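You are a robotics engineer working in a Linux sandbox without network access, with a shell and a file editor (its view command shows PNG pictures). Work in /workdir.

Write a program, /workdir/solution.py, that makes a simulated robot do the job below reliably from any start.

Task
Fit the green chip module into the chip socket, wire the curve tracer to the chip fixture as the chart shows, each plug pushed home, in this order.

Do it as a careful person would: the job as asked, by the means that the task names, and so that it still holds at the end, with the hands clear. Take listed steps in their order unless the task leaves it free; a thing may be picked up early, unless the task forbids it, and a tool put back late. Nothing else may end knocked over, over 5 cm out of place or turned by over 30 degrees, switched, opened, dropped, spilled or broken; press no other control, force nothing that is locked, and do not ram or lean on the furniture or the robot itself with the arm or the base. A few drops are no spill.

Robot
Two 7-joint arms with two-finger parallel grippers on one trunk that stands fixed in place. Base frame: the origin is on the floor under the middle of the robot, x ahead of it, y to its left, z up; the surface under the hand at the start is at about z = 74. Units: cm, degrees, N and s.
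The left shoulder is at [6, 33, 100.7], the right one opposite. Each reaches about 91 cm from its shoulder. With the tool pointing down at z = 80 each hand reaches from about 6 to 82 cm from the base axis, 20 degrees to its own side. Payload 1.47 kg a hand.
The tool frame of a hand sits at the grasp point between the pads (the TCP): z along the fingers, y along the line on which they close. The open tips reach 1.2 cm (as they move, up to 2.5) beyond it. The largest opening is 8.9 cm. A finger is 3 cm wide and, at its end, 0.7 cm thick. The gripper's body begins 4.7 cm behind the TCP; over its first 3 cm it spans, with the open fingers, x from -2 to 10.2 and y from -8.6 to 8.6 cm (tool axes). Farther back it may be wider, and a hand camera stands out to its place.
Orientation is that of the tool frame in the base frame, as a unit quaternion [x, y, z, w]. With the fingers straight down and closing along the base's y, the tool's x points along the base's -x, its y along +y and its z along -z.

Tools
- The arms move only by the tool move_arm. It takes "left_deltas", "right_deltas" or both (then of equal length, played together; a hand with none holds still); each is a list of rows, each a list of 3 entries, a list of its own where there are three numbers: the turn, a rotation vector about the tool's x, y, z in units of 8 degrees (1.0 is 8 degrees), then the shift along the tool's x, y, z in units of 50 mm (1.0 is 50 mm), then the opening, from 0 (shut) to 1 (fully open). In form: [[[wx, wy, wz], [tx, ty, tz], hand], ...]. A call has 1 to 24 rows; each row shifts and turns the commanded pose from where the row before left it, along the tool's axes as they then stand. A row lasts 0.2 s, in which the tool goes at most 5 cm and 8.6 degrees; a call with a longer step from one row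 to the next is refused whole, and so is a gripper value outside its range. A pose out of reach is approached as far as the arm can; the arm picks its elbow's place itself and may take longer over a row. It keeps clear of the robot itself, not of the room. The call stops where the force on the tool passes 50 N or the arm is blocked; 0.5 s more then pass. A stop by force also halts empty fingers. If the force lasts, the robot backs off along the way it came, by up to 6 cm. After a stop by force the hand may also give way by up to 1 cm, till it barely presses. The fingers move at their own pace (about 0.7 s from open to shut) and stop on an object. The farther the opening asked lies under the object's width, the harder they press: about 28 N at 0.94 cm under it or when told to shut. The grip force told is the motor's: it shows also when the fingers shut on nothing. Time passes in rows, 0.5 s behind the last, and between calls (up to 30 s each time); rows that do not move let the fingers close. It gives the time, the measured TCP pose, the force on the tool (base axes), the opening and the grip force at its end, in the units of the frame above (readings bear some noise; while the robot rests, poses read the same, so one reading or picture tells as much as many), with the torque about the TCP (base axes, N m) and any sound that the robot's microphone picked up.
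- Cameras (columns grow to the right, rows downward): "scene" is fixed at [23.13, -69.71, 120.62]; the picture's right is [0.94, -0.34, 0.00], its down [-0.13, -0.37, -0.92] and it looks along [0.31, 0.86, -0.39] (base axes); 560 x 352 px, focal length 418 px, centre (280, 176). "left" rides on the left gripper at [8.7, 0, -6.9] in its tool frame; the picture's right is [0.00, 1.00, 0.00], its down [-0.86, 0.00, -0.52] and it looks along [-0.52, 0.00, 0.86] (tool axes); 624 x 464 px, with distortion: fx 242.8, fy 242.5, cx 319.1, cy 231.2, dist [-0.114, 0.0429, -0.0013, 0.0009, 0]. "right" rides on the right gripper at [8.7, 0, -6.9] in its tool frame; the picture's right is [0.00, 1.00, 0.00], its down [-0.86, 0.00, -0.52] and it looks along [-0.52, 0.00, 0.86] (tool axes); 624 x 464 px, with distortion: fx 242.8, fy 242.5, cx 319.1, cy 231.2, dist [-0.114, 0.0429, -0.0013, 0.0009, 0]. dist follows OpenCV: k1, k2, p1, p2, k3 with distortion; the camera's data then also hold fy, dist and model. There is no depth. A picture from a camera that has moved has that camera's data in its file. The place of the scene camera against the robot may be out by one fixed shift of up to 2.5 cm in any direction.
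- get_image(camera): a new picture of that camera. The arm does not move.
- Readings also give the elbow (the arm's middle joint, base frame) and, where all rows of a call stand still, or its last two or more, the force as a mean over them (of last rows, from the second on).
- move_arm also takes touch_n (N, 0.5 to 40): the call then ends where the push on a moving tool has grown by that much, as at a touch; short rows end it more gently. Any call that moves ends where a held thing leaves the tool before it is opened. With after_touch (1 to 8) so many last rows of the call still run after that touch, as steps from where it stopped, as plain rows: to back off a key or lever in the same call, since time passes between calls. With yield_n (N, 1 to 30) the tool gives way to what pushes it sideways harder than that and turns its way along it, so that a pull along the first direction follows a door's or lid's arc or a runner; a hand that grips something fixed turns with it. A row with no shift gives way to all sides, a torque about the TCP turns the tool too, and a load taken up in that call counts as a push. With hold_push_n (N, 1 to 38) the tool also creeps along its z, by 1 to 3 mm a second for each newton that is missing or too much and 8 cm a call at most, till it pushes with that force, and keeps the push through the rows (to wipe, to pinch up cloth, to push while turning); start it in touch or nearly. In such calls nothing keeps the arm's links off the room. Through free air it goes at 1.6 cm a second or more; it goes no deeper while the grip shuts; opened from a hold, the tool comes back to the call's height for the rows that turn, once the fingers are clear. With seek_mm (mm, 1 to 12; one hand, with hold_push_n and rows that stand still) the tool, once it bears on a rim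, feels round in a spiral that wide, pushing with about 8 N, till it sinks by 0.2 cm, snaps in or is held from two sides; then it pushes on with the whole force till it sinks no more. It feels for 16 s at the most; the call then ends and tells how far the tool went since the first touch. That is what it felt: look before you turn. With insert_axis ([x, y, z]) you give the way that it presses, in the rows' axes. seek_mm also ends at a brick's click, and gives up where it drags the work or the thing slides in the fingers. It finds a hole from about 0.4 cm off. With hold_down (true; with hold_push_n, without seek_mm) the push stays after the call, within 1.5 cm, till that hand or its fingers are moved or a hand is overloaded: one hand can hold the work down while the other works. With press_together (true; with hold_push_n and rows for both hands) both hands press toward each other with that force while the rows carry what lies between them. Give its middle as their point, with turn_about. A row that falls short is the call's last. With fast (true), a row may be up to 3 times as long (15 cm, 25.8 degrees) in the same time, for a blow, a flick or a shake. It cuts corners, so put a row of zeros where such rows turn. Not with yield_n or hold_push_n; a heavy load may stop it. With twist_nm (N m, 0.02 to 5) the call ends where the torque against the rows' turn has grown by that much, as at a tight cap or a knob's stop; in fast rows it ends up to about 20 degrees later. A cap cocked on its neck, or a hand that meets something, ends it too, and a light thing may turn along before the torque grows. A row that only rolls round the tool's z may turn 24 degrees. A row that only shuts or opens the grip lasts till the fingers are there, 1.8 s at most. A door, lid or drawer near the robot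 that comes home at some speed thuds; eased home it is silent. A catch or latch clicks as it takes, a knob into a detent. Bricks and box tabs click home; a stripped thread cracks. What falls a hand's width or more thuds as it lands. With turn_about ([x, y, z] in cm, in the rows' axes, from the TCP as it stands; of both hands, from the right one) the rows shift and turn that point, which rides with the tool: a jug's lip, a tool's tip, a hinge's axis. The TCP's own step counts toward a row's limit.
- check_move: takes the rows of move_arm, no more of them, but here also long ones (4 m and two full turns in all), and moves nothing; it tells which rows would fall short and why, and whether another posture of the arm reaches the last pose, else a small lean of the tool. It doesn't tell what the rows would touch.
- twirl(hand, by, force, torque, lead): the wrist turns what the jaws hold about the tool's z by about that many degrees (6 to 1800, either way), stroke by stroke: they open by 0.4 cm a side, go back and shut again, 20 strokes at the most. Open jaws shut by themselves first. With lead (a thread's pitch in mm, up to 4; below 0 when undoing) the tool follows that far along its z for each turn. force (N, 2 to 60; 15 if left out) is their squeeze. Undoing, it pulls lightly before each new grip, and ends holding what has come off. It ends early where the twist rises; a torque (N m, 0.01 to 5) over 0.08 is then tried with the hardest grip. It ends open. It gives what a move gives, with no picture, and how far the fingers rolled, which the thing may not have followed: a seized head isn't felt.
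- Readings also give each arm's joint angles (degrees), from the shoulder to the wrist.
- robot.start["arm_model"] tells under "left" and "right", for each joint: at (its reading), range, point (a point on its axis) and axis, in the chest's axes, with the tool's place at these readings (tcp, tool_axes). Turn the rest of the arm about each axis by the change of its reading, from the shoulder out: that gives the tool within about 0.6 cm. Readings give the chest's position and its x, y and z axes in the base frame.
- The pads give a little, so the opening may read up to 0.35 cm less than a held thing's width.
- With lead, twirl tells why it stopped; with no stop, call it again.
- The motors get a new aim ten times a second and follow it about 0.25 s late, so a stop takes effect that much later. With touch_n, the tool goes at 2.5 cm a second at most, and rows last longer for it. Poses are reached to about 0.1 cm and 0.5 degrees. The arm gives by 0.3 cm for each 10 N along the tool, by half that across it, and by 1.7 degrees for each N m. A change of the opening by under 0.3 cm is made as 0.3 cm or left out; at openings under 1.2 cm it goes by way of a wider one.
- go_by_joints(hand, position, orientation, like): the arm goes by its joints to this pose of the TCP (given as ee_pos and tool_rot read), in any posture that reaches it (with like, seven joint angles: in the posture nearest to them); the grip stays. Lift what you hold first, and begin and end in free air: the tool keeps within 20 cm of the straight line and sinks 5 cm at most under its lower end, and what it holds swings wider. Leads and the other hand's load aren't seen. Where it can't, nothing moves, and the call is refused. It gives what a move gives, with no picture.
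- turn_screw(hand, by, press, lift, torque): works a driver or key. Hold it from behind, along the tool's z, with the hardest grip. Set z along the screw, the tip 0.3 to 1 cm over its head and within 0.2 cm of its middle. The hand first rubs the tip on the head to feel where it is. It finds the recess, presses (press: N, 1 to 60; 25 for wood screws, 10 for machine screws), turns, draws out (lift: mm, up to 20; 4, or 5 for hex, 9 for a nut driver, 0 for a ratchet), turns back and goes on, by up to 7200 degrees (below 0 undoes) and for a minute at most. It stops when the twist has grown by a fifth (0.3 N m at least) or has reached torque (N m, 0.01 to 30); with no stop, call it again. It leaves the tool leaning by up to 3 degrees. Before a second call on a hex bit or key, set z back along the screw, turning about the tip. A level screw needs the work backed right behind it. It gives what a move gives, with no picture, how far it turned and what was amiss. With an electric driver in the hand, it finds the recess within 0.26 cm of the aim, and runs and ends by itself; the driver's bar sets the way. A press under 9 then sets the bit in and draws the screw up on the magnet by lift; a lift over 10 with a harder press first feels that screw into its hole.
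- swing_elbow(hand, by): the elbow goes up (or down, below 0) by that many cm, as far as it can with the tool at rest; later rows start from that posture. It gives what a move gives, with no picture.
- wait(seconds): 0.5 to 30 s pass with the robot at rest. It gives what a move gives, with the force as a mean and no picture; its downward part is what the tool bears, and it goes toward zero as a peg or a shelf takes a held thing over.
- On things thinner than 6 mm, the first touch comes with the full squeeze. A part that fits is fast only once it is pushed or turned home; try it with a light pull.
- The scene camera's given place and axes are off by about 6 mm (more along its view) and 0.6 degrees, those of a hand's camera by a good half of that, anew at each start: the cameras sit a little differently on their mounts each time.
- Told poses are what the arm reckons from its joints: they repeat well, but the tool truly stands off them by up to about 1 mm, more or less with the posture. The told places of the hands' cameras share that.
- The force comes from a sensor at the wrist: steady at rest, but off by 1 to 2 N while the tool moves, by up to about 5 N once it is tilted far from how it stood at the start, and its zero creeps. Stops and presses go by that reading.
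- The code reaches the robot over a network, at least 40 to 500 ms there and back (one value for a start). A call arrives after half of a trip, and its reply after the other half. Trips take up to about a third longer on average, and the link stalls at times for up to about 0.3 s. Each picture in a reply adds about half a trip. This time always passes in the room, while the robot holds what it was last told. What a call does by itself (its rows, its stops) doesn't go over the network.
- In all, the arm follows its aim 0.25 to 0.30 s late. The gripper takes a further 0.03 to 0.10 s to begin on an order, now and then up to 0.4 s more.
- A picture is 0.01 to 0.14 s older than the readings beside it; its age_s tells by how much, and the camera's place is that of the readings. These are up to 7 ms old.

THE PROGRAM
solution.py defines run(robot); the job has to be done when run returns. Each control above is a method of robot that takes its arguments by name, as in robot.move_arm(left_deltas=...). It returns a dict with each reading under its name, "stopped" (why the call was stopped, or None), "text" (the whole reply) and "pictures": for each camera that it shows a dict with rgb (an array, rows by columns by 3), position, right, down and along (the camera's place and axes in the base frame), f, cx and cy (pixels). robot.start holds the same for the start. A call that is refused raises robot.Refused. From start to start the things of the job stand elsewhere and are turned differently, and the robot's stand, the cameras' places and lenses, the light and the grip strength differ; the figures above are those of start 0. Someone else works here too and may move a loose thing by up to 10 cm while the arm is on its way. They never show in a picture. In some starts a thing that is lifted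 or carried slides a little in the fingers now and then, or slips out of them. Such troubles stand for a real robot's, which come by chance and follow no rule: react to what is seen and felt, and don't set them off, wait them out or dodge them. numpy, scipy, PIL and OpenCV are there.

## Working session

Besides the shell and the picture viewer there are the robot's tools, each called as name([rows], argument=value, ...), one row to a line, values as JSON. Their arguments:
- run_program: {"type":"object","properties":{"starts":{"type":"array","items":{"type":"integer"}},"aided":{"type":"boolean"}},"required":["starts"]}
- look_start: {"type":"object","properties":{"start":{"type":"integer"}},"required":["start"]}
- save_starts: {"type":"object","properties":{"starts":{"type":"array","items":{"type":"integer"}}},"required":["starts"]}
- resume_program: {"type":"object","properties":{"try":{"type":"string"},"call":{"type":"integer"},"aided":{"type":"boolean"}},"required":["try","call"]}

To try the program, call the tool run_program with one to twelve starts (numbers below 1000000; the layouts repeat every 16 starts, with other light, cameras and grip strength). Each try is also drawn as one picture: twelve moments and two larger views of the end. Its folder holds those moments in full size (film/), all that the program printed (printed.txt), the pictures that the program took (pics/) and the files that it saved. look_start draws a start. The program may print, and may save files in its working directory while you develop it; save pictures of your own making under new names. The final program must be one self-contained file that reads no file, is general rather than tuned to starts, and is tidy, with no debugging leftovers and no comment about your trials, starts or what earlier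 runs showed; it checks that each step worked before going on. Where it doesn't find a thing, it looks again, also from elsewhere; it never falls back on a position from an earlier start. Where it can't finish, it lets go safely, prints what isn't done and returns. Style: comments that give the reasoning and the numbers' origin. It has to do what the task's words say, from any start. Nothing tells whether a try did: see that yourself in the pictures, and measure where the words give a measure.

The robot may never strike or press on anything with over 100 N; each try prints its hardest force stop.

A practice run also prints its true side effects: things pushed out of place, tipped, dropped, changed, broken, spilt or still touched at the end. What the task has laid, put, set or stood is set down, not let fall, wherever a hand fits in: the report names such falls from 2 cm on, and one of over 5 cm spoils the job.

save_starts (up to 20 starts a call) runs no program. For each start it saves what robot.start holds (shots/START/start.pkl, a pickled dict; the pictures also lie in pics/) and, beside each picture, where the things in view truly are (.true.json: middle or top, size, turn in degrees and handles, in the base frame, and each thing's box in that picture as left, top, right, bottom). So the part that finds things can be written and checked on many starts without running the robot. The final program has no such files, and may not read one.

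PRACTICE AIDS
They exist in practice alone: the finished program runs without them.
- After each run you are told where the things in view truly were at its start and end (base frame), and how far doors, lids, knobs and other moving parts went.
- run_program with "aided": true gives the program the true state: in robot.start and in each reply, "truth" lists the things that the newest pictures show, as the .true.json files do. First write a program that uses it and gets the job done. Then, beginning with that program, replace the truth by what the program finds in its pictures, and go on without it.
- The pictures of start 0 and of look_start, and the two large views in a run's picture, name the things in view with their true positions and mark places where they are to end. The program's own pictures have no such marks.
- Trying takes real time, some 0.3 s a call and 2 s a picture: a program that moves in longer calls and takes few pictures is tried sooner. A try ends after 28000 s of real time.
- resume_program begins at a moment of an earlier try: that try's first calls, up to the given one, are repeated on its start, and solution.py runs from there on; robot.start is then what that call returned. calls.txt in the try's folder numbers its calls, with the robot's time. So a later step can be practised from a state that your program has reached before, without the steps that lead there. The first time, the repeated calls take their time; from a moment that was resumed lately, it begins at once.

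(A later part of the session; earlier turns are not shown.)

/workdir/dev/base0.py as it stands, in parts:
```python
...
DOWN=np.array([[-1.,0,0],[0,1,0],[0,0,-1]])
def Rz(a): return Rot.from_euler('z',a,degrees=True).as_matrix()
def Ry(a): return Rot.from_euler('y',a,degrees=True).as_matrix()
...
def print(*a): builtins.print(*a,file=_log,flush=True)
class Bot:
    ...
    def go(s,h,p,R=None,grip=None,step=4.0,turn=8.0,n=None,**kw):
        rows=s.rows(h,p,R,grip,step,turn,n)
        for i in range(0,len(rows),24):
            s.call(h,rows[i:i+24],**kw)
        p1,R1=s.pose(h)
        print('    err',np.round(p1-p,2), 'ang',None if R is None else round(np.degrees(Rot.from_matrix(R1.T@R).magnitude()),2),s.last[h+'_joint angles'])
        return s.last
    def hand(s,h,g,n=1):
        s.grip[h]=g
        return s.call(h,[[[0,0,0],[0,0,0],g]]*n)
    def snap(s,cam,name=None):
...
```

View /workdir/v/a.png

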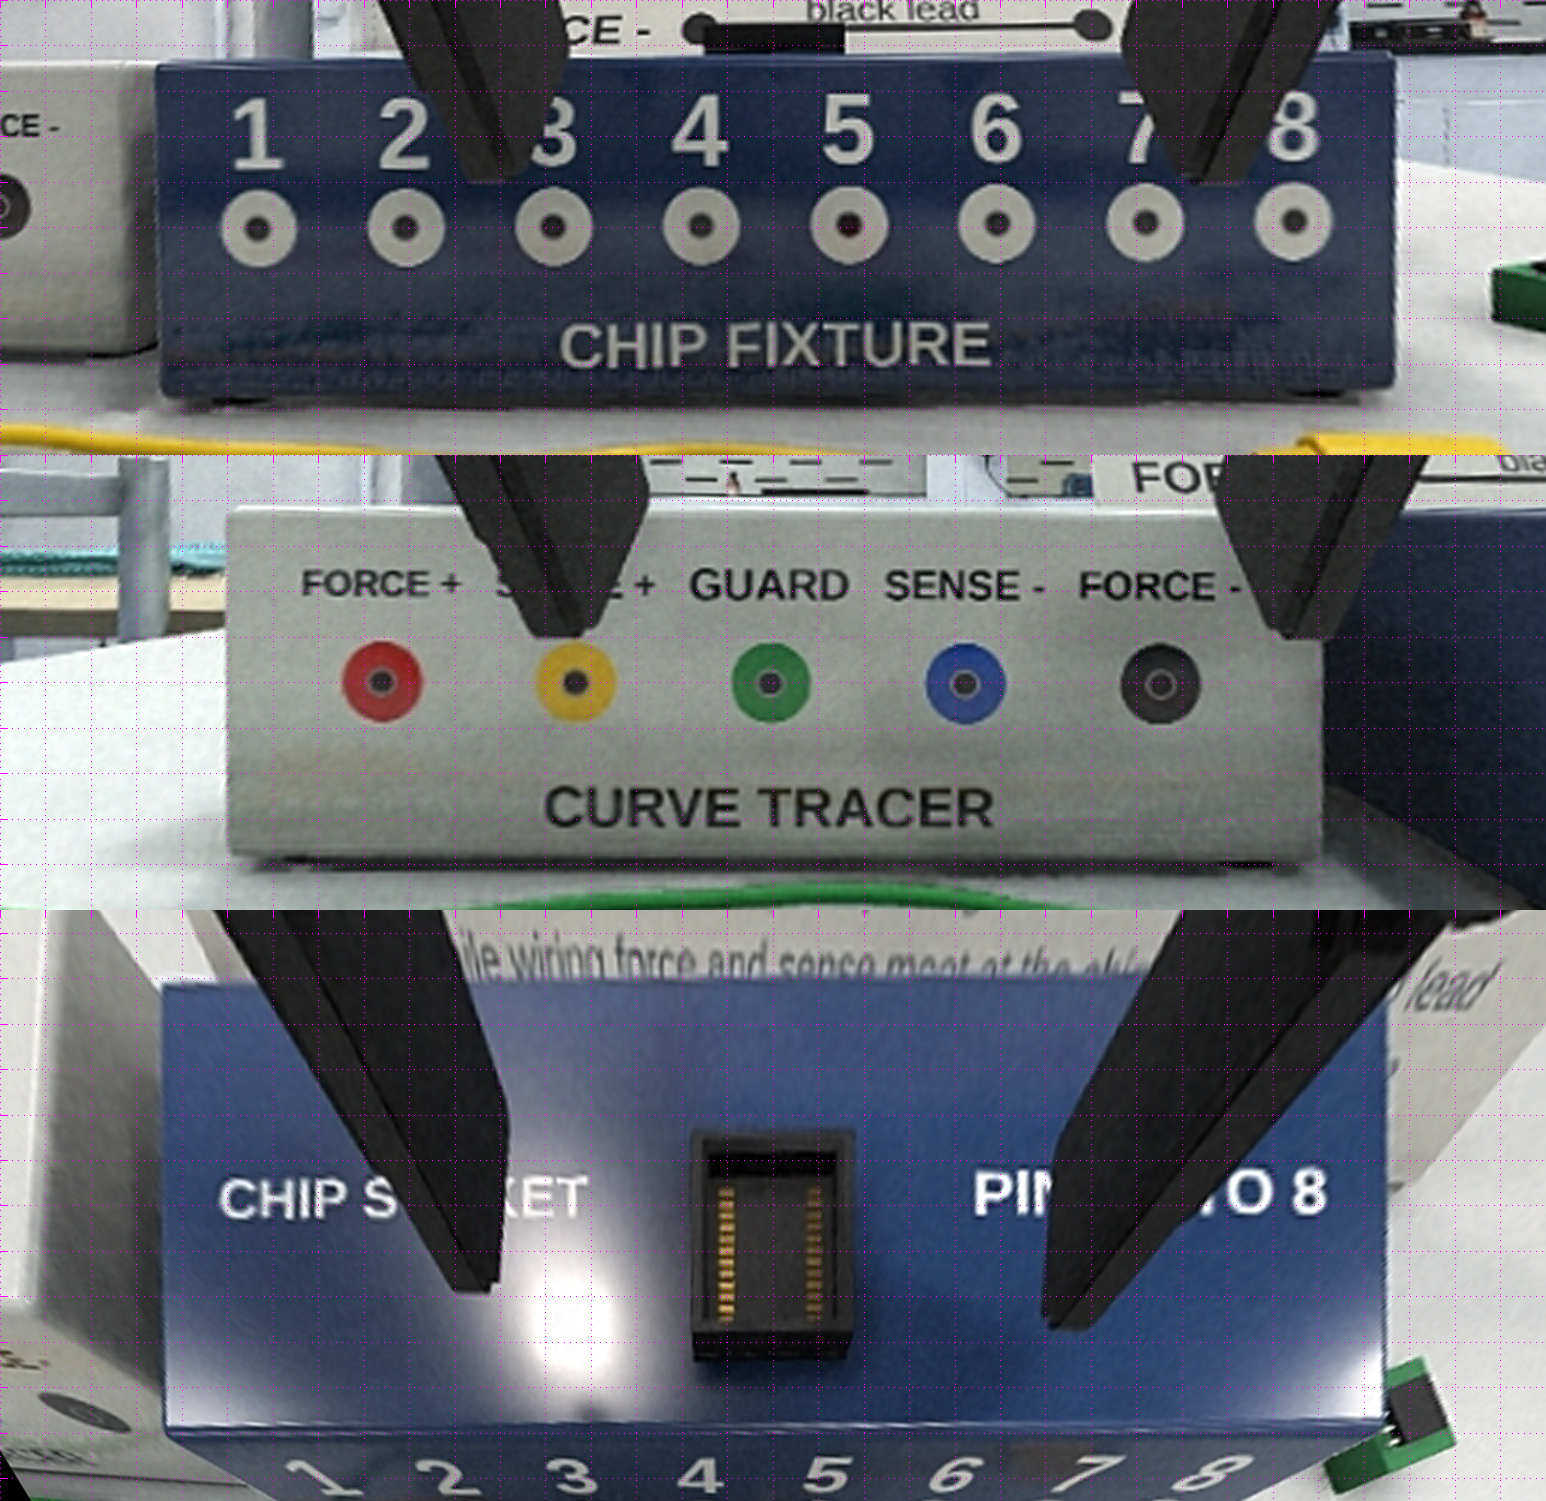

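```bash
cd /workdir; ls; ls runs; cat dev/base0.py; cat dev/geo.py; cat mont.py; cat dev/kin_test.py
```

```text
dev
mont.py
pics
runs
shots
solution.py
start0
v
002_start0
003_start0
004_start0
005_start0
006_start0
006_start11
006_start3
006_start4
006_start6
006_start7
007_start10
007_start14
007_start3
008_start14
008_start3
import numpy as np, cv2, pickle, time, os
from scipy.spatial.transform import Rotation as Rot
DOWN=np.array([[-1.,0,0],[0,1,0],[0,0,-1]])
def Rz(a): return Rot.from_euler('z',a,degrees=True).as_matrix()
def Ry(a): return Rot.from_euler('y',a,degrees=True).as_matrix()
def Rx(a): return Rot.from_euler('x',a,degrees=True).as_matrix()
import builtins
_log=open("log.txt","w")
def print(*a): builtins.print(*a,file=_log,flush=True)
class Bot:
    def __init__(s,robot):
        s.r=robot; s.last=robot.start; s.grip={h:min(1,robot.start[h+'_gripper_width']/8.89) for h in('left','right')}; s.n=0
    def pose(s,h):
        return np.array(s.last[h+'_ee_pos'],float),Rot.from_quat(s.last[h+'_tool_rot']).as_matrix()
    def rows(s,h,p,R,grip=None,step=4.0,turn=8.0,n=None):
        p0,R0=s.pose(h); p=np.array(p,float)
        if R is None: R=R0
        if grip is not None: s.grip[h]=grip
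        rv=Rot.from_matrix(R0.T@R).as_rotvec()
        if n is None: n=max(1,int(np.ceil(max(np.linalg.norm(p-p0)/step,np.degrees(np.linalg.norm(rv))/turn))))
        rows=[];Rc=R0
        for i in range(n):
            rows.append([list(np.degrees(rv)/n/8),list(Rc.T@(p-p0)/n/5),s.grip[h]])
            Rc=Rc@Rot.from_rotvec(rv/n).as_matrix()
        return rows
    def call(s,h,rows,**kw):
        t=time.time()
        s.last=s.r.move_arm(**{h+'_deltas':rows},**kw)
        L=s.last
        print(f"[{L['time_s']}] {h} n={len(rows)} {kw} pos",L[h+'_ee_pos'],'F',L[h+'_contact_force'],'w',L[h+'_gripper_width'],L[h+'_gripper_force'],'stop',L['stopped'],list(L['pictures']),'real %.1f'%(time.time()-t))
        return L
    def go(s,h,p,R=None,grip=None,step=4.0,turn=8.0,n=None,**kw):
        rows=s.rows(h,p,R,grip,step,turn,n)
        for i in range(0,len(rows),24):
            s.call(h,rows[i:i+24],**kw)
        p1,R1=s.pose(h)
        print('    err',np.round(p1-p,2), 'ang',None if R is None else round(np.degrees(Rot.from_matrix(R1.T@R).magnitude()),2),s.last[h+'_joint angles'])
        return s.last
    def hand(s,h,g,n=1):
        s.grip[h]=g
        return s.call(h,[[[0,0,0],[0,0,0],g]]*n)
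    def snap(s,cam,name=None):
        t=time.time()
        r=s.r.get_image(camera=cam)
        s.n+=1
        pickle.dump(r,open(f'snap_{s.n:02d}_{name or cam}.pkl','wb'))
        cv2.imwrite(f'snap_{s.n:02d}_{name or cam}.png',r['pictures'][cam]['rgb'][...,::-1])
        print('snap',s.n,name,'real %.1f'%(time.time()-t))
        return r
import numpy as np, cv2, pickle, glob, json
from scipy.optimize import least_squares
class Cam:
    def __init__(s,d):
        s.p=np.array(d['position'],float); s.R=np.array([d['right'],d['down'],d['along']],float).T
        s.K=np.array([[d['f'],0,d['cx']],[0,d.get('fy',d['f']),d['cy']],[0,0,1]]); s.d=np.array(d.get('dist',[0]*5),float); s.rgb=d.get('rgb')
    def proj(s,P):
        P=np.asarray(P,float); q=(P-s.p)@s.R
        x=q[...,0]/q[...,2];y=q[...,1]/q[...,2];r2=x*x+y*y;k1,k2,p1,p2,k3=s.d
        g=1+k1*r2+k2*r2**2+k3*r2**3
        xd=x*g+2*p1*x*y+p2*(r2+2*x*x); yd=y*g+p1*(r2+2*y*y)+2*p2*x*y
        return np.stack([xd*s.K[0,0]+s.K[0,2],yd*s.K[1,1]+s.K[1,2]],-1)
    def ray(s,uv):
        uv=np.asarray(uv,float).reshape(-1,1,2)
        n=cv2.undistortPointsIter(uv,s.K,s.d,None,None,(3,50,1e-9)).reshape(-1,2)
        v=np.c_[n,np.ones(len(n))]@s.R.T
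        return v/np.linalg.norm(v,axis=1,keepdims=True)
    def plane(s,uv,z=74,n=(0,0,1)):
        v=s.ray(uv); n=np.array(n,float)
        return s.p+v*((z-s.p@n)/(v@n))[:,None]
    def rect(s,o,ax,ay,w,h,res):
        X,Y=np.meshgrid(np.arange(-w/2,w/2+1e-6,res),np.arange(-h/2,h/2+1e-6,res))
        P=np.array(o,float)+X[...,None]*np.array(ax,float)+Y[...,None]*np.array(ay,float)
        uv=s.proj(P).astype(np.float32)
        return cv2.remap(s.rgb,uv[...,0],uv[...,1],cv2.INTER_CUBIC)
def snap(run,n):
    f=glob.glob(f'/workdir/runs/{run}*/snap_{n:02d}_*.pkl')[0]
    d=pickle.load(open(f,'rb')); return Cam(list(d['pictures'].values())[0])
def tri(cams,uvs):
    A=np.zeros((3,3));b=np.zeros(3)
    for c,uv in zip(cams,uvs):
        v=c.ray(uv)[0];M=np.eye(3)-np.outer(v,v);A+=M;b+=M@c.p
    P=np.linalg.solve(A,b)
    return P,[np.round(c.proj(P)-uv,1) for c,uv in zip(cams,uvs)]
def grid(im,w,h,res,step=1):
    im=im.copy()
    for x in np.arange(-np.floor(w/2),w/2,step):
        u=int(round((x+w/2)/res)); im[:8,u]=(255,0,255); im[::6,u]=(255,0,255)
    for y in np.arange(-np.floor(h/2),h/2,step):
        u=int(round((y+h/2)/res)); im[u,:8]=(255,0,255); im[u,::6]=(255,0,255)
    return im
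import sys, cv2, numpy as np
def mont(files,out,cols=2,scale=1):
    ims=[cv2.imread(f) if isinstance(f,str) else f for f in files]
    ims=[cv2.resize(i,None,fx=scale,fy=scale,interpolation=cv2.INTER_CUBIC) for i in ims]
    h=max(i.shape[0] for i in ims); w=max(i.shape[1] for i in ims)
    rows=(len(ims)+cols-1)//cols
    M=np.zeros((rows*h,cols*w,3),np.uint8)
    for k,i in enumerate(ims):
        M[(k//cols)*h:(k//cols)*h+i.shape[0],(k%cols)*w:(k%cols)*w+i.shape[1]]=i
    cv2.imwrite(out,M)
if __name__=='__main__':
    mont(sys.argv[4:],sys.argv[1],int(sys.argv[2]),float(sys.argv[3]))
import pickle, numpy as np
from scipy.spatial.transform import Rotation as Rot
from scipy.optimize import least_squares
np.set_printoptions(precision=1,suppress=True,linewidth=200)
DOWN=np.array([[-1.,0,0],[0,1,0],[0,0,-1]])
def Rz(a): return Rot.from_euler('z',a,degrees=True).as_matrix()
for s in range(16):
    d=pickle.load(open(f'shots/{s}/start.pkl','rb')); print(s,d['left_joint angles'],d['right_joint angles'])
d=pickle.load(open(f'shots/0/start.pkl','rb'))
def fk(h,q):
    m=d['arm_model'][h]; R=np.eye(3); t=np.zeros(3); pts=[]
    for a,p,q0,qi in zip(m['axis'],m['point'],m['at'],q):
        a=np.array(a)/np.linalg.norm(a);p=np.array(p); pts.append(R@p+t)
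        Ri=Rot.from_rotvec(a*np.radians(qi-q0)).as_matrix(); t=t+R@(p-Ri@p); R=R@Ri
    c=np.array(d['chest position'])
    return R@m['tcp']+t+c, R@np.array(m['tool_axes']).T, pts[3]+c
def ik(h,p,R,q0):
    lim=np.array(d['arm_model'][h]['range'])
    def f(q):
        pp,RR,e=fk(h,q); return np.r_[pp-p,np.degrees(Rot.from_matrix(RR@R.T).as_rotvec())*.5,(q-q0)*0.003]
    r=least_squares(f,q0,bounds=(lim[:,0]+3,lim[:,1]-3)); return r.x,np.linalg.norm(r.fun[:6]),fk(h,r.x)[2]
print(fk('right',[1.1, 50.2, 47.6, 71.9, -36.7, 73.0, -135.8])[0], fk('left',[108.1, -26.2, -105.0, 125.8, -32.7, 52.3, -157.1])[::2])
for h,sg,q0s in (('right',-1,[[-10,35,55,110,-35,60,-130],[110,-35,-105,120,-35,60,-130]]),('left',1,[[-10,35,55,110,-35,60,-130],[110,-35,-105,120,-35,60,-130]])):
  for q0 in q0s:
    print(h,q0)
    for p,yaw in (([40,25,95],0),([65,42,80],-5),([50,42,80],-5),([65,10,80],0),([28,25,77],90),([28,0,77],90),([45,58,77],90),([65,45,77],90)):
        q,e,el=ik(h,np.array(p)*[1,sg,1],Rz(sg*yaw)@DOWN,np.array(q0,float)); print('  ',p,yaw,q,round(e,2),el)
```

```bash
cd /workdir; cat solution.py | head -150; ls shots/0 shots/0/pics; cat shots/0/pics/000_right.true.json | head -c 2500; ls runs/002_start0 | head -80
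```

```text
import numpy as np, cv2, pickle, time, os
from scipy.spatial.transform import Rotation as Rot
DOWN=np.array([[-1.,0,0],[0,1,0],[0,0,-1]])
def Rz(a): return Rot.from_euler('z',a,degrees=True).as_matrix()
def Ry(a): return Rot.from_euler('y',a,degrees=True).as_matrix()
def Rx(a): return Rot.from_euler('x',a,degrees=True).as_matrix()
import builtins
_log=open("log.txt","w")
def print(*a): builtins.print(*a,file=_log,flush=True)
class Bot:
    def __init__(s,robot):
        s.r=robot; s.last=robot.start; s.grip={h:min(1,robot.start[h+'_gripper_width']/8.89) for h in('left','right')}; s.n=0
    def pose(s,h):
        return np.array(s.last[h+'_ee_pos'],float),Rot.from_quat(s.last[h+'_tool_rot']).as_matrix()
    def rows(s,h,p,R,grip=None,step=4.0,turn=8.0,n=None):
        p0,R0=s.pose(h); p=np.array(p,float)
        if R is None: R=R0
        if grip is not None: s.grip[h]=grip
        rv=Rot.from_matrix(R0.T@R).as_rotvec()
        if n is None: n=max(1,int(np.ceil(max(np.linalg.norm(p-p0)/step,np.degrees(np.linalg.norm(rv))/turn))))
        rows=[];Rc=R0
        for i in range(n):
            rows.append([list(np.degrees(rv)/n/8),list(Rc.T@(p-p0)/n/5),s.grip[h]])
            Rc=Rc@Rot.from_rotvec(rv/n).as_matrix()
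        return rows
    def call(s,h,rows,**kw):
        t=time.time()
        s.last=s.r.move_arm(**{h+'_deltas':rows},**kw)
        L=s.last
        print(f"[{L['time_s']}] {h} n={len(rows)} {kw} pos",L[h+'_ee_pos'],'F',L[h+'_contact_force'],'w',L[h+'_gripper_width'],L[h+'_gripper_force'],'stop',L['stopped'],list(L['pictures']),'real %.1f'%(time.time()-t))
        return L
    def go(s,h,p,R=None,grip=None,step=4.0,turn=8.0,n=None,**kw):
        rows=s.rows(h,p,R,grip,step,turn,n)
        for i in range(0,len(rows),24):
            s.call(h,rows[i:i+24],**kw)
        p1,R1=s.pose(h)
        print('    err',np.round(p1-p,2), 'ang',None if R is None else round(np.degrees(Rot.from_matrix(R1.T@R).magnitude()),2),s.last[h+'_joint angles'])
        return s.last
    def hand(s,h,g,n=1):
        s.grip[h]=g
        return s.call(h,[[[0,0,0],[0,0,0],g]]*n)
    def snap(s,cam,name=None):
        t=time.time()
        r=s.r.get_image(camera=cam)
        s.n+=1
        pickle.dump(r,open(f'snap_{s.n:02d}_{name or cam}.pkl','wb'))
        cv2.imwrite(f'snap_{s.n:02d}_{name or cam}.png',r['pictures'][cam]['rgb'][...,::-1])
        print('snap',s.n,name,'real %.1f'%(time.time()-t))
        return r
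def ex(L): return [l for l in L['text'].split('\n') if not l.startswith(('left_','right_','chest','time_s','right joints','left joints'))]
def tr(r): return [(t['name'][:8],t.get('centre',t.get('top')),t.get('yaw')) for t in r['truth'] if 'yellow' in t['name'] or 'chip' in t['name'] or 'tracer' in t['name']]
def run(robot):
    b=Bot(robot)
    T=robot.start['truth']
    s=[t for t in T if t['name']=='chip socket'][0]; yaw=s['yaw']+90; S=np.array(s['top'])
    b.go('right',[40,-30,100],DOWN)
    pl=[t for t in T if t['name']=='yellow test plug'][0]
    ld=[t for t in T if t['name']=='yellow test lead'][0]
    c=np.array(pl['centre']); e=min(ld['corners'],key=lambda q:np.linalg.norm(np.array(q)-c))
    d=c-np.array(e); d[2]=0; d/=np.linalg.norm(d)
    R=Rz(np.degrees(np.arctan2(d[1],d[0])))@DOWN
    R=Rot.from_rotvec(d*np.radians(-15)).as_matrix()@R
    g=c-d*0.85-R[:,2]*2.05+[0,0,0.1]
    b.go('left',g-R[:,2]*10,R,grip=2.2/8.89,step=4.8)
    b.go('left',g,R,step=1,touch_n=6); b.snap('left')
    b.hand('left',0)
    p=g+[0,0,1]
    b.go('left',p,R)
    for i in range(14):
        p=p+[-1.5,-0.3,0]
        b.go('left',p,R,step=0.5,touch_n=35); print(ex(b.last))
        if i%3==2: print(tr(b.snap('scene')))
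    b.snap('left')
shots/0:
pics
start.pkl

shots/0/pics:
000_left.json
000_left.png
000_left.true.json
000_right.json
000_right.png
000_right.true.json
000_scene.json
000_scene.png
000_scene.true.json
{"time_s": 0.0, "things": [{"name": "green chip module", "centre": [64.9, -23.2, 74.9], "size": [2.6, 3.4, 1.9], "yaw": -63.0, "tilt": 0, "foot_top_z": [74.0, 75.9], "box": [228, 257, 248, 276]}, {"name": "chip socket", "top": [62.2, -0.3, 82.2], "size": [2.7, 3.5], "yaw": -86.0}, {"name": "blue test lead", "centre": [36.0, 7.6, 74.2], "corners": [[35.8, -17.0, 74.6], [36.1, 32.0, 74.6], [36.1, 32.0, 74.6], [35.8, -17.0, 74.6]], "top_z": 74.6, "box": [247, 127, 526, 139]}, {"name": "blue test plug", "centre": [36.1, 34.6, 74.6], "size": [1.2, 1.2, 5.5], "yaw": 0.0, "tilt": 90, "foot_top_z": [73.9, 75.3], "box": [526, 132, 556, 140]}, {"name": "blue test plug", "centre": [35.8, -19.5, 74.6], "size": [1.2, 1.2, 5.5], "yaw": 179.0, "tilt": 90, "foot_top_z": [73.9, 75.3], "box": [216, 126, 248, 135]}, {"name": "red test lead", "centre": [41.4, 22.1, 74.2], "corners": [[43.4, -2.3, 74.6], [39.6, 46.5, 74.6], [39.6, 46.5, 74.6], [43.4, -2.3, 74.6]], "top_z": 74.6, "box": [334, 150, 595, 178]}, {"name": "red test plug", "centre": [39.4, 49.1, 74.6], "size": [1.2, 1.2, 5.5], "yaw": -176.0, "tilt": 90, "foot_top_z": [73.9, 75.3], "box": [595, 149, 630, 159]}, {"name": "red test plug", "centre": [43.6, -4.8, 74.6], "size": [1.2, 1.2, 5.5], "yaw": 5.0, "tilt": 90, "foot_top_z": [73.9, 75.3], "box": [304, 170, 334, 178]}, {"name": "green test lead", "centre": [56.0, 22.0, 74.2], "corners": [[57.8, 45.9, 74.6], [57.8, 45.9, 74.6], [52.8, -1.5, 74.6], [52.8, -1.5, 74.6]], "top_z": 74.6, "box": [336, 213, 542, 245]}, {"name": "green test plug", "centre": [57.9, 48.4, 74.6], "size": [1.2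, 1.2, 5.5], "yaw": 178.0, "tilt": 90, "foot_top_z": [73.9, 75.3], "box": [541, 236, 564, 242]}, {"name": "green test plug", "centre": [53.4, -4.0, 74.6], "size": [1.2, 1.2, 5.5], "yaw": 14.0, "tilt": 90, "foot_top_z": [73.9, 75.3], "box": [309, 217, 337, 226]}, {"name": "black test lead", "centre": [51.6, 10.0, 74.2], "corners": [[51.7, -14.5, 74.6], [51.8, 34.5, 74.6], [51.8, 34.5, 74.6], [51.7, -14.5, 74.6]], "top_z": 74.6, "box": [271, 209, 506, 217]}, {"name": "black test plug", "centre": [51.8, 37.0, 74.6], "size": [1.2, 1.2, 5.5], "yaw": 168.0, "tilt": 90, "foot_top_z": [74.0, 75.2], "box": [504, 212, 529, 218]}, {"name": "black test plug", "centre": [51.7, -17.1, 74.6], "size": [1.2, 1.2, 5.5], "yaw": 19.0, "tilt": 90, "foot_top_z": [74.0, 75.2], "box": [244, 212, 271, 218]}, {"name": "yellow test lead", "centre": [55.4, 15.0, 74.3], "corners": [[55.2, -9.5, 74.6], [55.2, 39.5, 74.calls.txt
film
film.png
pics
printed.txt
snap_01_fix_a.pkl
snap_01_fix_a.png
snap_02_fix_b.pkl
snap_02_fix_b.png
snap_03_fix_c.pkl
snap_03_fix_c.png
snap_04_sock.pkl
snap_04_sock.png
snap_05_chip.pkl
snap_05_chip.png
snap_06_chip2.pkl
snap_06_chip2.png
snap_07_chip3.pkl
snap_07_chip3.png
snap_08_plug.pkl
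snap_08_plug.png
snap_09_scene.pkl
snap_09_scene.png
snap_10_plug2.pkl
snap_10_plug2.png
snap_11_tr_a.pkl
snap_11_tr_a.png
snap_12_tr_b.pkl
snap_12_tr_b.png
snap_13_tr_c.pkl
snap_13_tr_c.png
snap_14_plugl.pkl
snap_14_plugl.png
snap_15_scene.pkl
snap_15_scene.png
solution.py
```

```bash
cd /workdir; python3 mont.py v/m.png 2 1 start0/pics/000_scene.png start0/pics/000_left.png start0/pics/000_right.png runs/002_start0/snap_02_fix_b.png runs/002_start0/snap_12_tr_b.png runs/002_start0/snap_08_plug.png; python3 - <<'E'
import pickle
d=pickle.load(open('shots/0/start.pkl','rb'))
print(d.keys()); print(d['arm_model']['left'])
E
```

```text
dict_keys(['stopped', 'text', 'time_s', 'left_ee_pos', 'left_tool_rot', 'left_contact_force', 'left_wrist_torque', 'left_gripper_width', 'left_gripper_force', 'left_joint angles', 'left_elbow', 'right_ee_pos', 'right_tool_rot', 'right_contact_force', 'right_wrist_torque', 'right_gripper_width', 'right_gripper_force', 'right_joint angles', 'right_elbow', 'chest position', 'chest axes', 'pictures', 'arm_model'])
{'at': [65.98, -37.68, -26.3, 121.05, -15.75, 93.54, -136.38], 'range': [[-175.0, 175.0], [-116.0, 118.0], [-175.0, 175.0], [-3.0, 181.0], [-175.0, 175.0], [-95.0, 178.0], [-175.0, 175.0]], 'point': [[6.0, 33.0, 0.0], [6.0, 33.0, 0.0], [-1.29, 49.36, 23.19], [2.35, 46.9, 26.07], [28.22, 25.15, 35.61], [28.22, 25.15, 35.61], [33.71, 19.91, 25.91]], 'axis': [[0.0, 0.0, -1.0], [0.9134, 0.4071, 0.0], [0.2489, -0.5583, -0.7914], [0.6761, 0.6853, -0.2708], [-0.7225, 0.6886, -0.0613], [0.6899, 0.7239, 0.0001], [0.0002, -0.0003, 1.0]], 'slides': [False, False, False, False, False, False, False], 'tcp': [33.71, 19.92, 10.93], 'tool_axes': [[-1.0, 0.0001, 0.0002], [0.0001, 1.0, 0.0003], [-0.0002, 0.0003, -1.0]]}
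```

View /workdir/v/m.png

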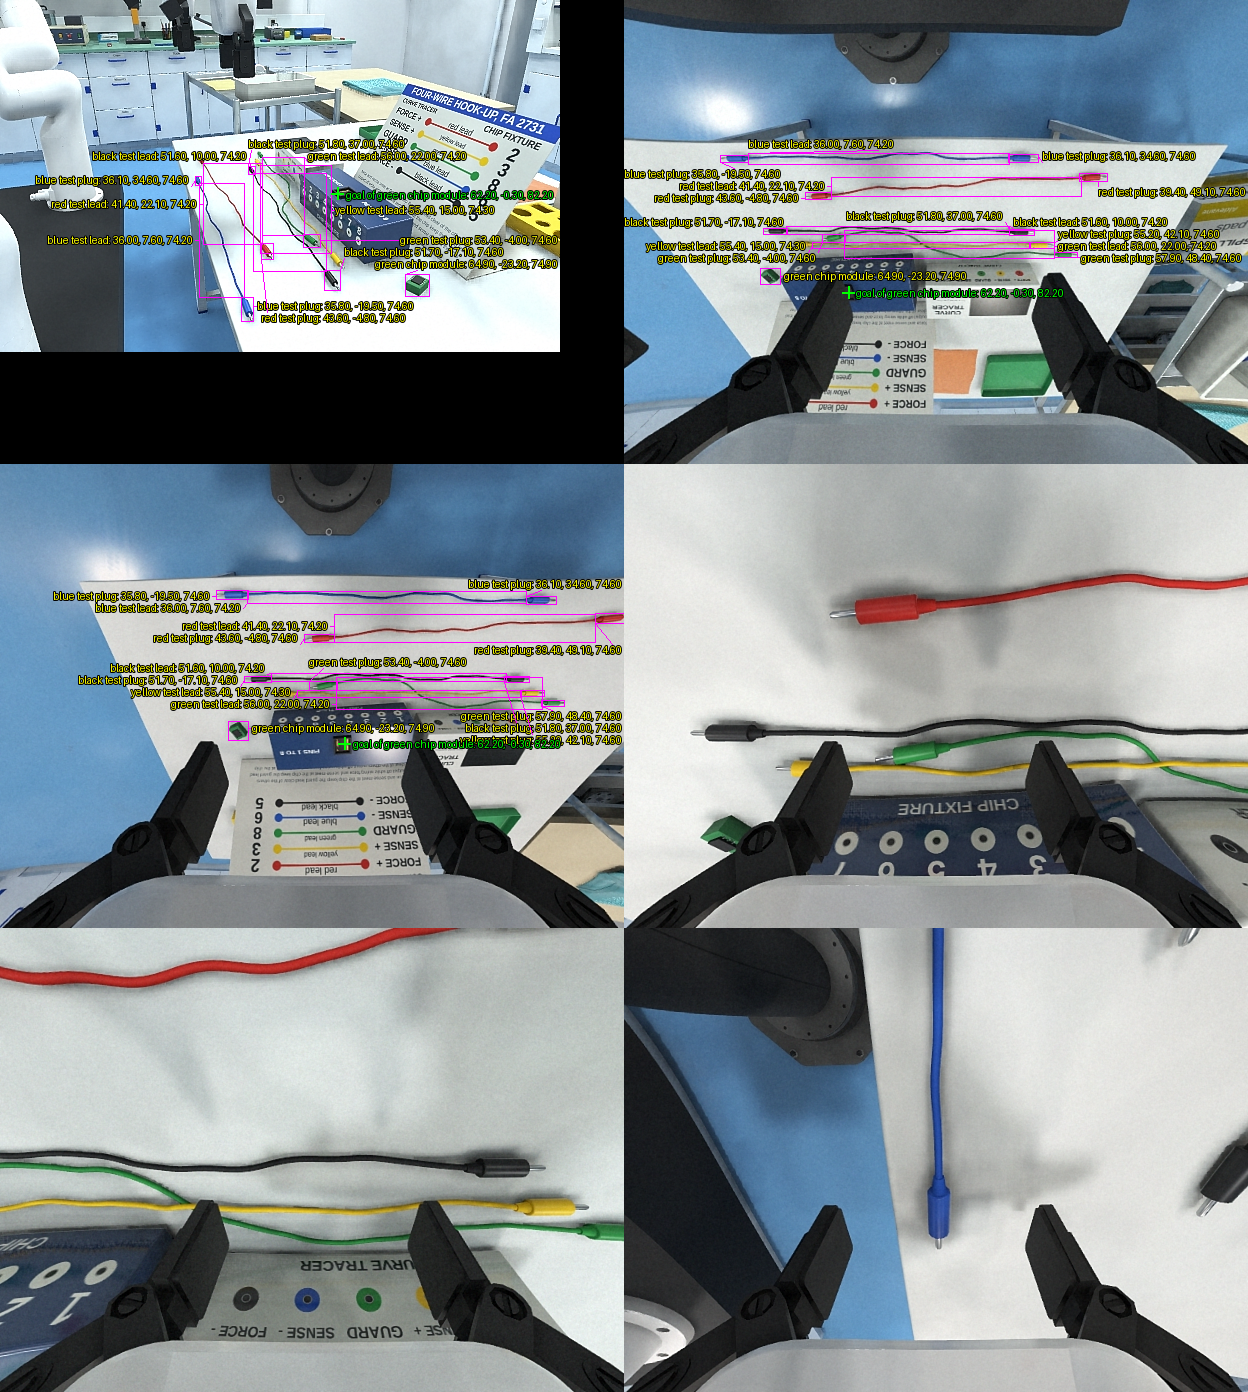

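```bash
cd /workdir; ls runs/004_start0/*.png runs/005_start0/*.png runs/006_start4/*.png runs/003_start0/*.png; cat runs/006_start4/log.txt | cut -c1-200 | head -60
```

```text
runs/003_start0/film.png
runs/003_start0/snap_01_held.png
runs/003_start0/snap_02_over.png
runs/003_start0/snap_03_in.png
runs/003_start0/snap_04_out.png
runs/003_start0/snap_05_out2.png
runs/003_start0/snap_06_pre.png
runs/003_start0/snap_07_grip.png
runs/003_start0/snap_08_lift.png
runs/003_start0/snap_09_front.png
runs/003_start0/snap_10_scene.png
runs/004_start0/film.png
runs/004_start0/snap_01_a.png
runs/004_start0/snap_02_b.png
runs/004_start0/snap_03_c.png
runs/004_start0/snap_04_d.png
runs/004_start0/snap_05_e.png
runs/004_start0/snap_06_scene.png
runs/005_start0/film.png
runs/005_start0/snap_01_right.png
runs/005_start0/snap_02_right.png
runs/005_start0/snap_03_right.png
runs/005_start0/snap_04_right.png
runs/006_start4/film.png
runs/006_start4/snap_01_right.png
runs/006_start4/snap_02_left.pngcat: runs/006_start4/log.txt: No such file or directory
```

```bash
cd /workdir; python3 mont.py v/m.png 2 1 runs/004_start0/snap_01_a.png runs/004_start0/snap_03_c.png runs/005_start0/snap_01_right.png runs/006_start4/snap_02_left.png; cat runs/006_start4/printed.txt | cut -c1-190 | head -50
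```

```text
[1.8] left n=6 {} pos [41.97, 38.05, 99.95] F [-0.2, 0.0, -0.2] w 0.0 18.5 stop None [] real 1.4
    err [-0.03  0.05 -0.05] ang 0.28 [54.2, -37.3, -50.2, 131.4, -28.5, 76.6, -162.4]
[4.9] right n=12 {} pos [42.5, -15.58, 80.7] F [-0.1, 0.0, -0.2] w 2.39 0.1 stop None [] real 2.4
    err [ 0.   -0.03  0.05] ang 0.18 [43.6, 4.4, -17.8, 142.1, 2.3, 33.7, -66.3]
[7.2] right n=5 {'touch_n': 4} pos [42.53, -15.46, 76.67] F [-0.2, 0.3, 0.0] w 2.39 0.1 stop None [] real 1.8
    err [0.03 0.09 0.02] ang 0.08 [42.4, 11.3, -15.9, 142.5, 6.8, 26.8, -69.4]
[8.3] right n=1 {} pos [42.46, -15.52, 76.66] F [0.1, 0.2, 0.0] w 1.21 27.4 stop None [] real 1.6
[9.4] right n=2 {} pos [42.52, -15.55, 82.66] F [0.3, 0.4, -0.7] w 1.21 27.7 stop None [] real 2.5
    err [ 0.02 -0.    0.01] ang 0.18 [42.8, 1.4, -17.2, 141.3, 0.6, 37.3, -64.9]
[12.5] right n=12 {} pos [60.07, -22.85, 80.19] F [-0.1, 0.2, -0.1] w 1.21 27.9 stop None [] real 8.8
    err [-0.03  0.05 -0.14] ang 0.36 [19.6, 28.0, -9.9, 108.5, 6.8, 44.4, -173.9]
[13.4] right n=1 {} pos [61.11, -22.94, 80.27] F [-0.2, -0.2, -0.2] w 1.21 27.9 stop None [] real 3.4
    err [ 0.01 -0.04 -0.06] ang 0.41 [19.2, 29.3, -9.8, 106.3, 6.7, 44.8, -173.8]
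[14.3] right n=1 {} pos [61.04, -22.9, 80.41] F [0.1, 0.0, -0.2] w 1.21 28.0 stop None [] real 2.5
    err [-0.06  0.    0.08] ang 0.43 [18.8, 29.1, -9.5, 106.2, 7.0, 45.2, -174.6]
[16.5] right n=6 {'touch_n': 6} pos [62.03, -23.05, 80.25] F [0.9, -0.3, -2.9] w 1.21 27.6 stop stopped in row 6 (right hand): the force on the tool changed by as much as was asked; the comm
RES plug -3.08:4 -3.05:6 -2.85:5 -2.74:5 -2.64:6 -2.57:9 -2.53:12 -2.48:14 -2.42:17 -2.37:19 -2.11:16 -1.97:17SNAP -1.97:21 -1.86:21 -1.74:22 -1.56:20 -1.39:20 -1.28:20
[34.2] right n=1 {} pos [63.87, -23.14, 80.12] F [0.0, 0.2, 0.0] w 2.2 0.1 stop None [] real 1.9
[35.7] right n=3 {} pos [61.41, -22.98, 90.26] F [0.1, 0.1, 0.1] w 2.2 0.1 stop None [] real 1.3
    err [0.54 0.16 0.14] ang 1.7 [15.0, 21.2, -5.5, 100.1, 2.6, 58.8, -171.7]
snap 1 None real 1.1
RES [{'name': 'chip socket', 'top': [69.3, -11.6, 82.2], 'size': [2.7, 3.5], 'yaw': -89.0}] {'name': 'chip socket', 'top': [68.9, -11.5, 82.2], 'size': [2.7, 3.5], 'yaw': -90.0}
[38.6] right n=6 {} pos [40.12, -29.93, 95.06] F [0.0, -0.1, -0.1] w 2.2 0.1 stop None [] real 1.9
    err [0.12 0.07 0.06] ang 0.34 [12.5, -23.8, -6.6, 142.8, -3.2, 61.2, -172.2]
[41.8] left n=7 {} pos [58.92, 22.5, 85.57] F [-0.1, 0.1, 0.1] w 0.0 19.0 stop None [] real 2.3
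    err [0.02 0.   0.07] ang 0.16 [141.6, -34.1, -122.6, 107.8, -34.0, 57.3, -146.1]
[42.9] left n=2 {} pos [58.92, 22.47, 80.51] F [-0.1, -0.1, 0.0] w 0.0 18.8 stop None [] real 1.0
    err [ 0.02 -0.03  0.01] ang 0.36 [145.4, -38.3, -128.1, 109.3, -38.7, 51.9, -143.1]
[45.9] left n=24 {'touch_n': 5} pos [63.67, 22.59, 80.54] F [-0.2, -0.1, 0.2] w 0.0 19.2 stop stopped in row 12 (left hand): the force on the tool changed by as much as was asked; the comman
RES tracer 63.67:7 63.67:12 63.67:16 63.67:23 63.98:21 64.16:20 64.35:22 64.47:25 64.72:22 64.93:20 65.14:20 65.24:25 65.59:23 65.73:20
snap 2 None real 1.1
```

View /workdir/v/m.png

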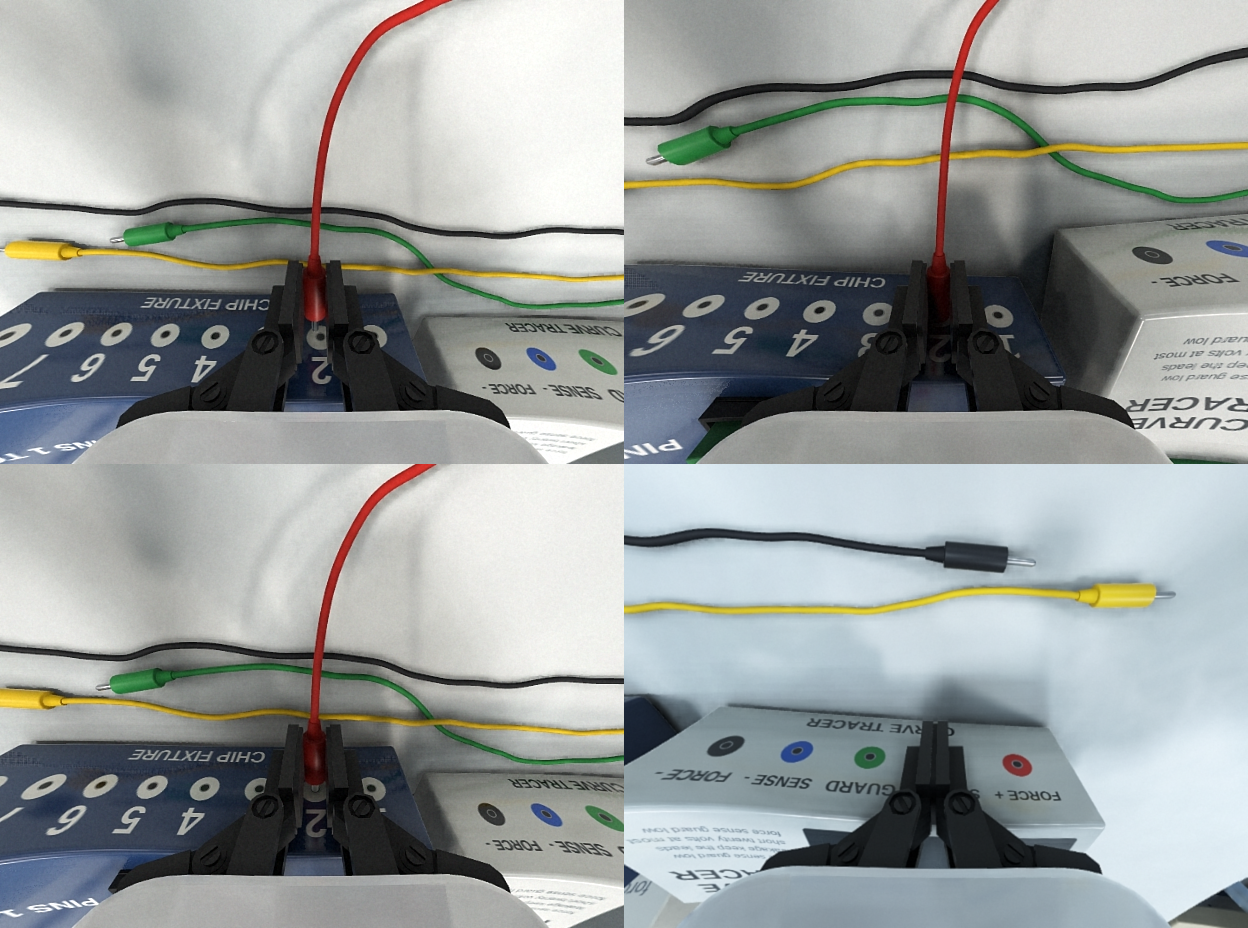

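```bash
cd /workdir; cp dev/base0.py solution.py; cat >> solution.py <<'E'
LIKE=[86,-51,-59,138.5,-43,78,-129]
def jt(b,h,p,R,like=LIKE):
    try:
        b.last=b.r.go_by_joints(hand=h,position=[float(v) for v in p],orientation=[float(v) for v in Rot.from_matrix(R).as_quat()],like=like)
        print('joints',h,b.last['time_s'],b.last[h+'_ee_pos'],b.last[h+'_joint angles'],b.last[h+'_elbow'],b.last['stopped'])
    except b.r.Refused as e: print('REFUSED',h,e)
def run(robot):
    b=Bot(robot)
    T=robot.start['truth']
    s=[t for t in T if t['name']=='chip socket'][0]; yaw=s['yaw']+90; S=np.array(s['top']); S0=S*[1,1,0]
    W=lambda x,y,z: S0+Rz(yaw)@np.array([x,y,z],float)
    for h,y in (('right',-12),('left',24)):
        b.hand(h,0)
        jt(b,h,[36,y,96],Ry(-35)@DOWN)
    b.snap('left','frontL'); b.snap('right','frontR')
    for h,y in (('right',0),('left',29.5)):
        b.go(h,W(-12,y,88),Rz(yaw)@Ry(-35)@DOWN); b.snap(h,'near'+h[0].upper())
        b.go(h,W(-11,y+1.6,84),Rz(yaw)@DOWN); b.snap(h,'pre'+h[0].upper())
        b.go(h,W(-11,-8 if h=='right' else 38,99),Rz(yaw)@DOWN); b.snap(h,'look'+h[0].upper())
    b.go('right',W(-8,-10,108),Rz(yaw)@Ry(-35)@DOWN); b.snap('right','chart')
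    b.go('right',W(0,0,93),Rz(yaw)@DOWN); b.snap('right','socket')
    b.go('right',W(-4,-20,99),Rz(yaw)@DOWN); b.snap('right','chipfar')
    c=[t for t in T if t['name']=='green chip module'][0]; a=(c['yaw']+90+135)%180-135
    C=np.array(c['centre']); 
    b.go('right',[C[0],C[1],92],Rz(a)@DOWN,grip=4.5/8.89); b.snap('right','chip')
    for h,sg in (('right',-1),('left',1)):
        for col in ('yellow','black'):
            P=[np.array(t['centre']) for t in T if t['name']==col+' test plug']
            if not P: continue
            p=max(P,key=lambda q:sg*q[1])
            if sg*(p[1]-S[1]-12)<0: continue
            b.go(h,[p[0],p[1]-sg*.85,88],Rz(sg*90)@DOWN,grip=2.2/8.89); b.snap(h,'hover'+h[0].upper()+col)
        b.go(h,W(-11,-8 if h=='right' else 38,99),Rz(yaw)@DOWN)
E
```

```text
(no output)
```

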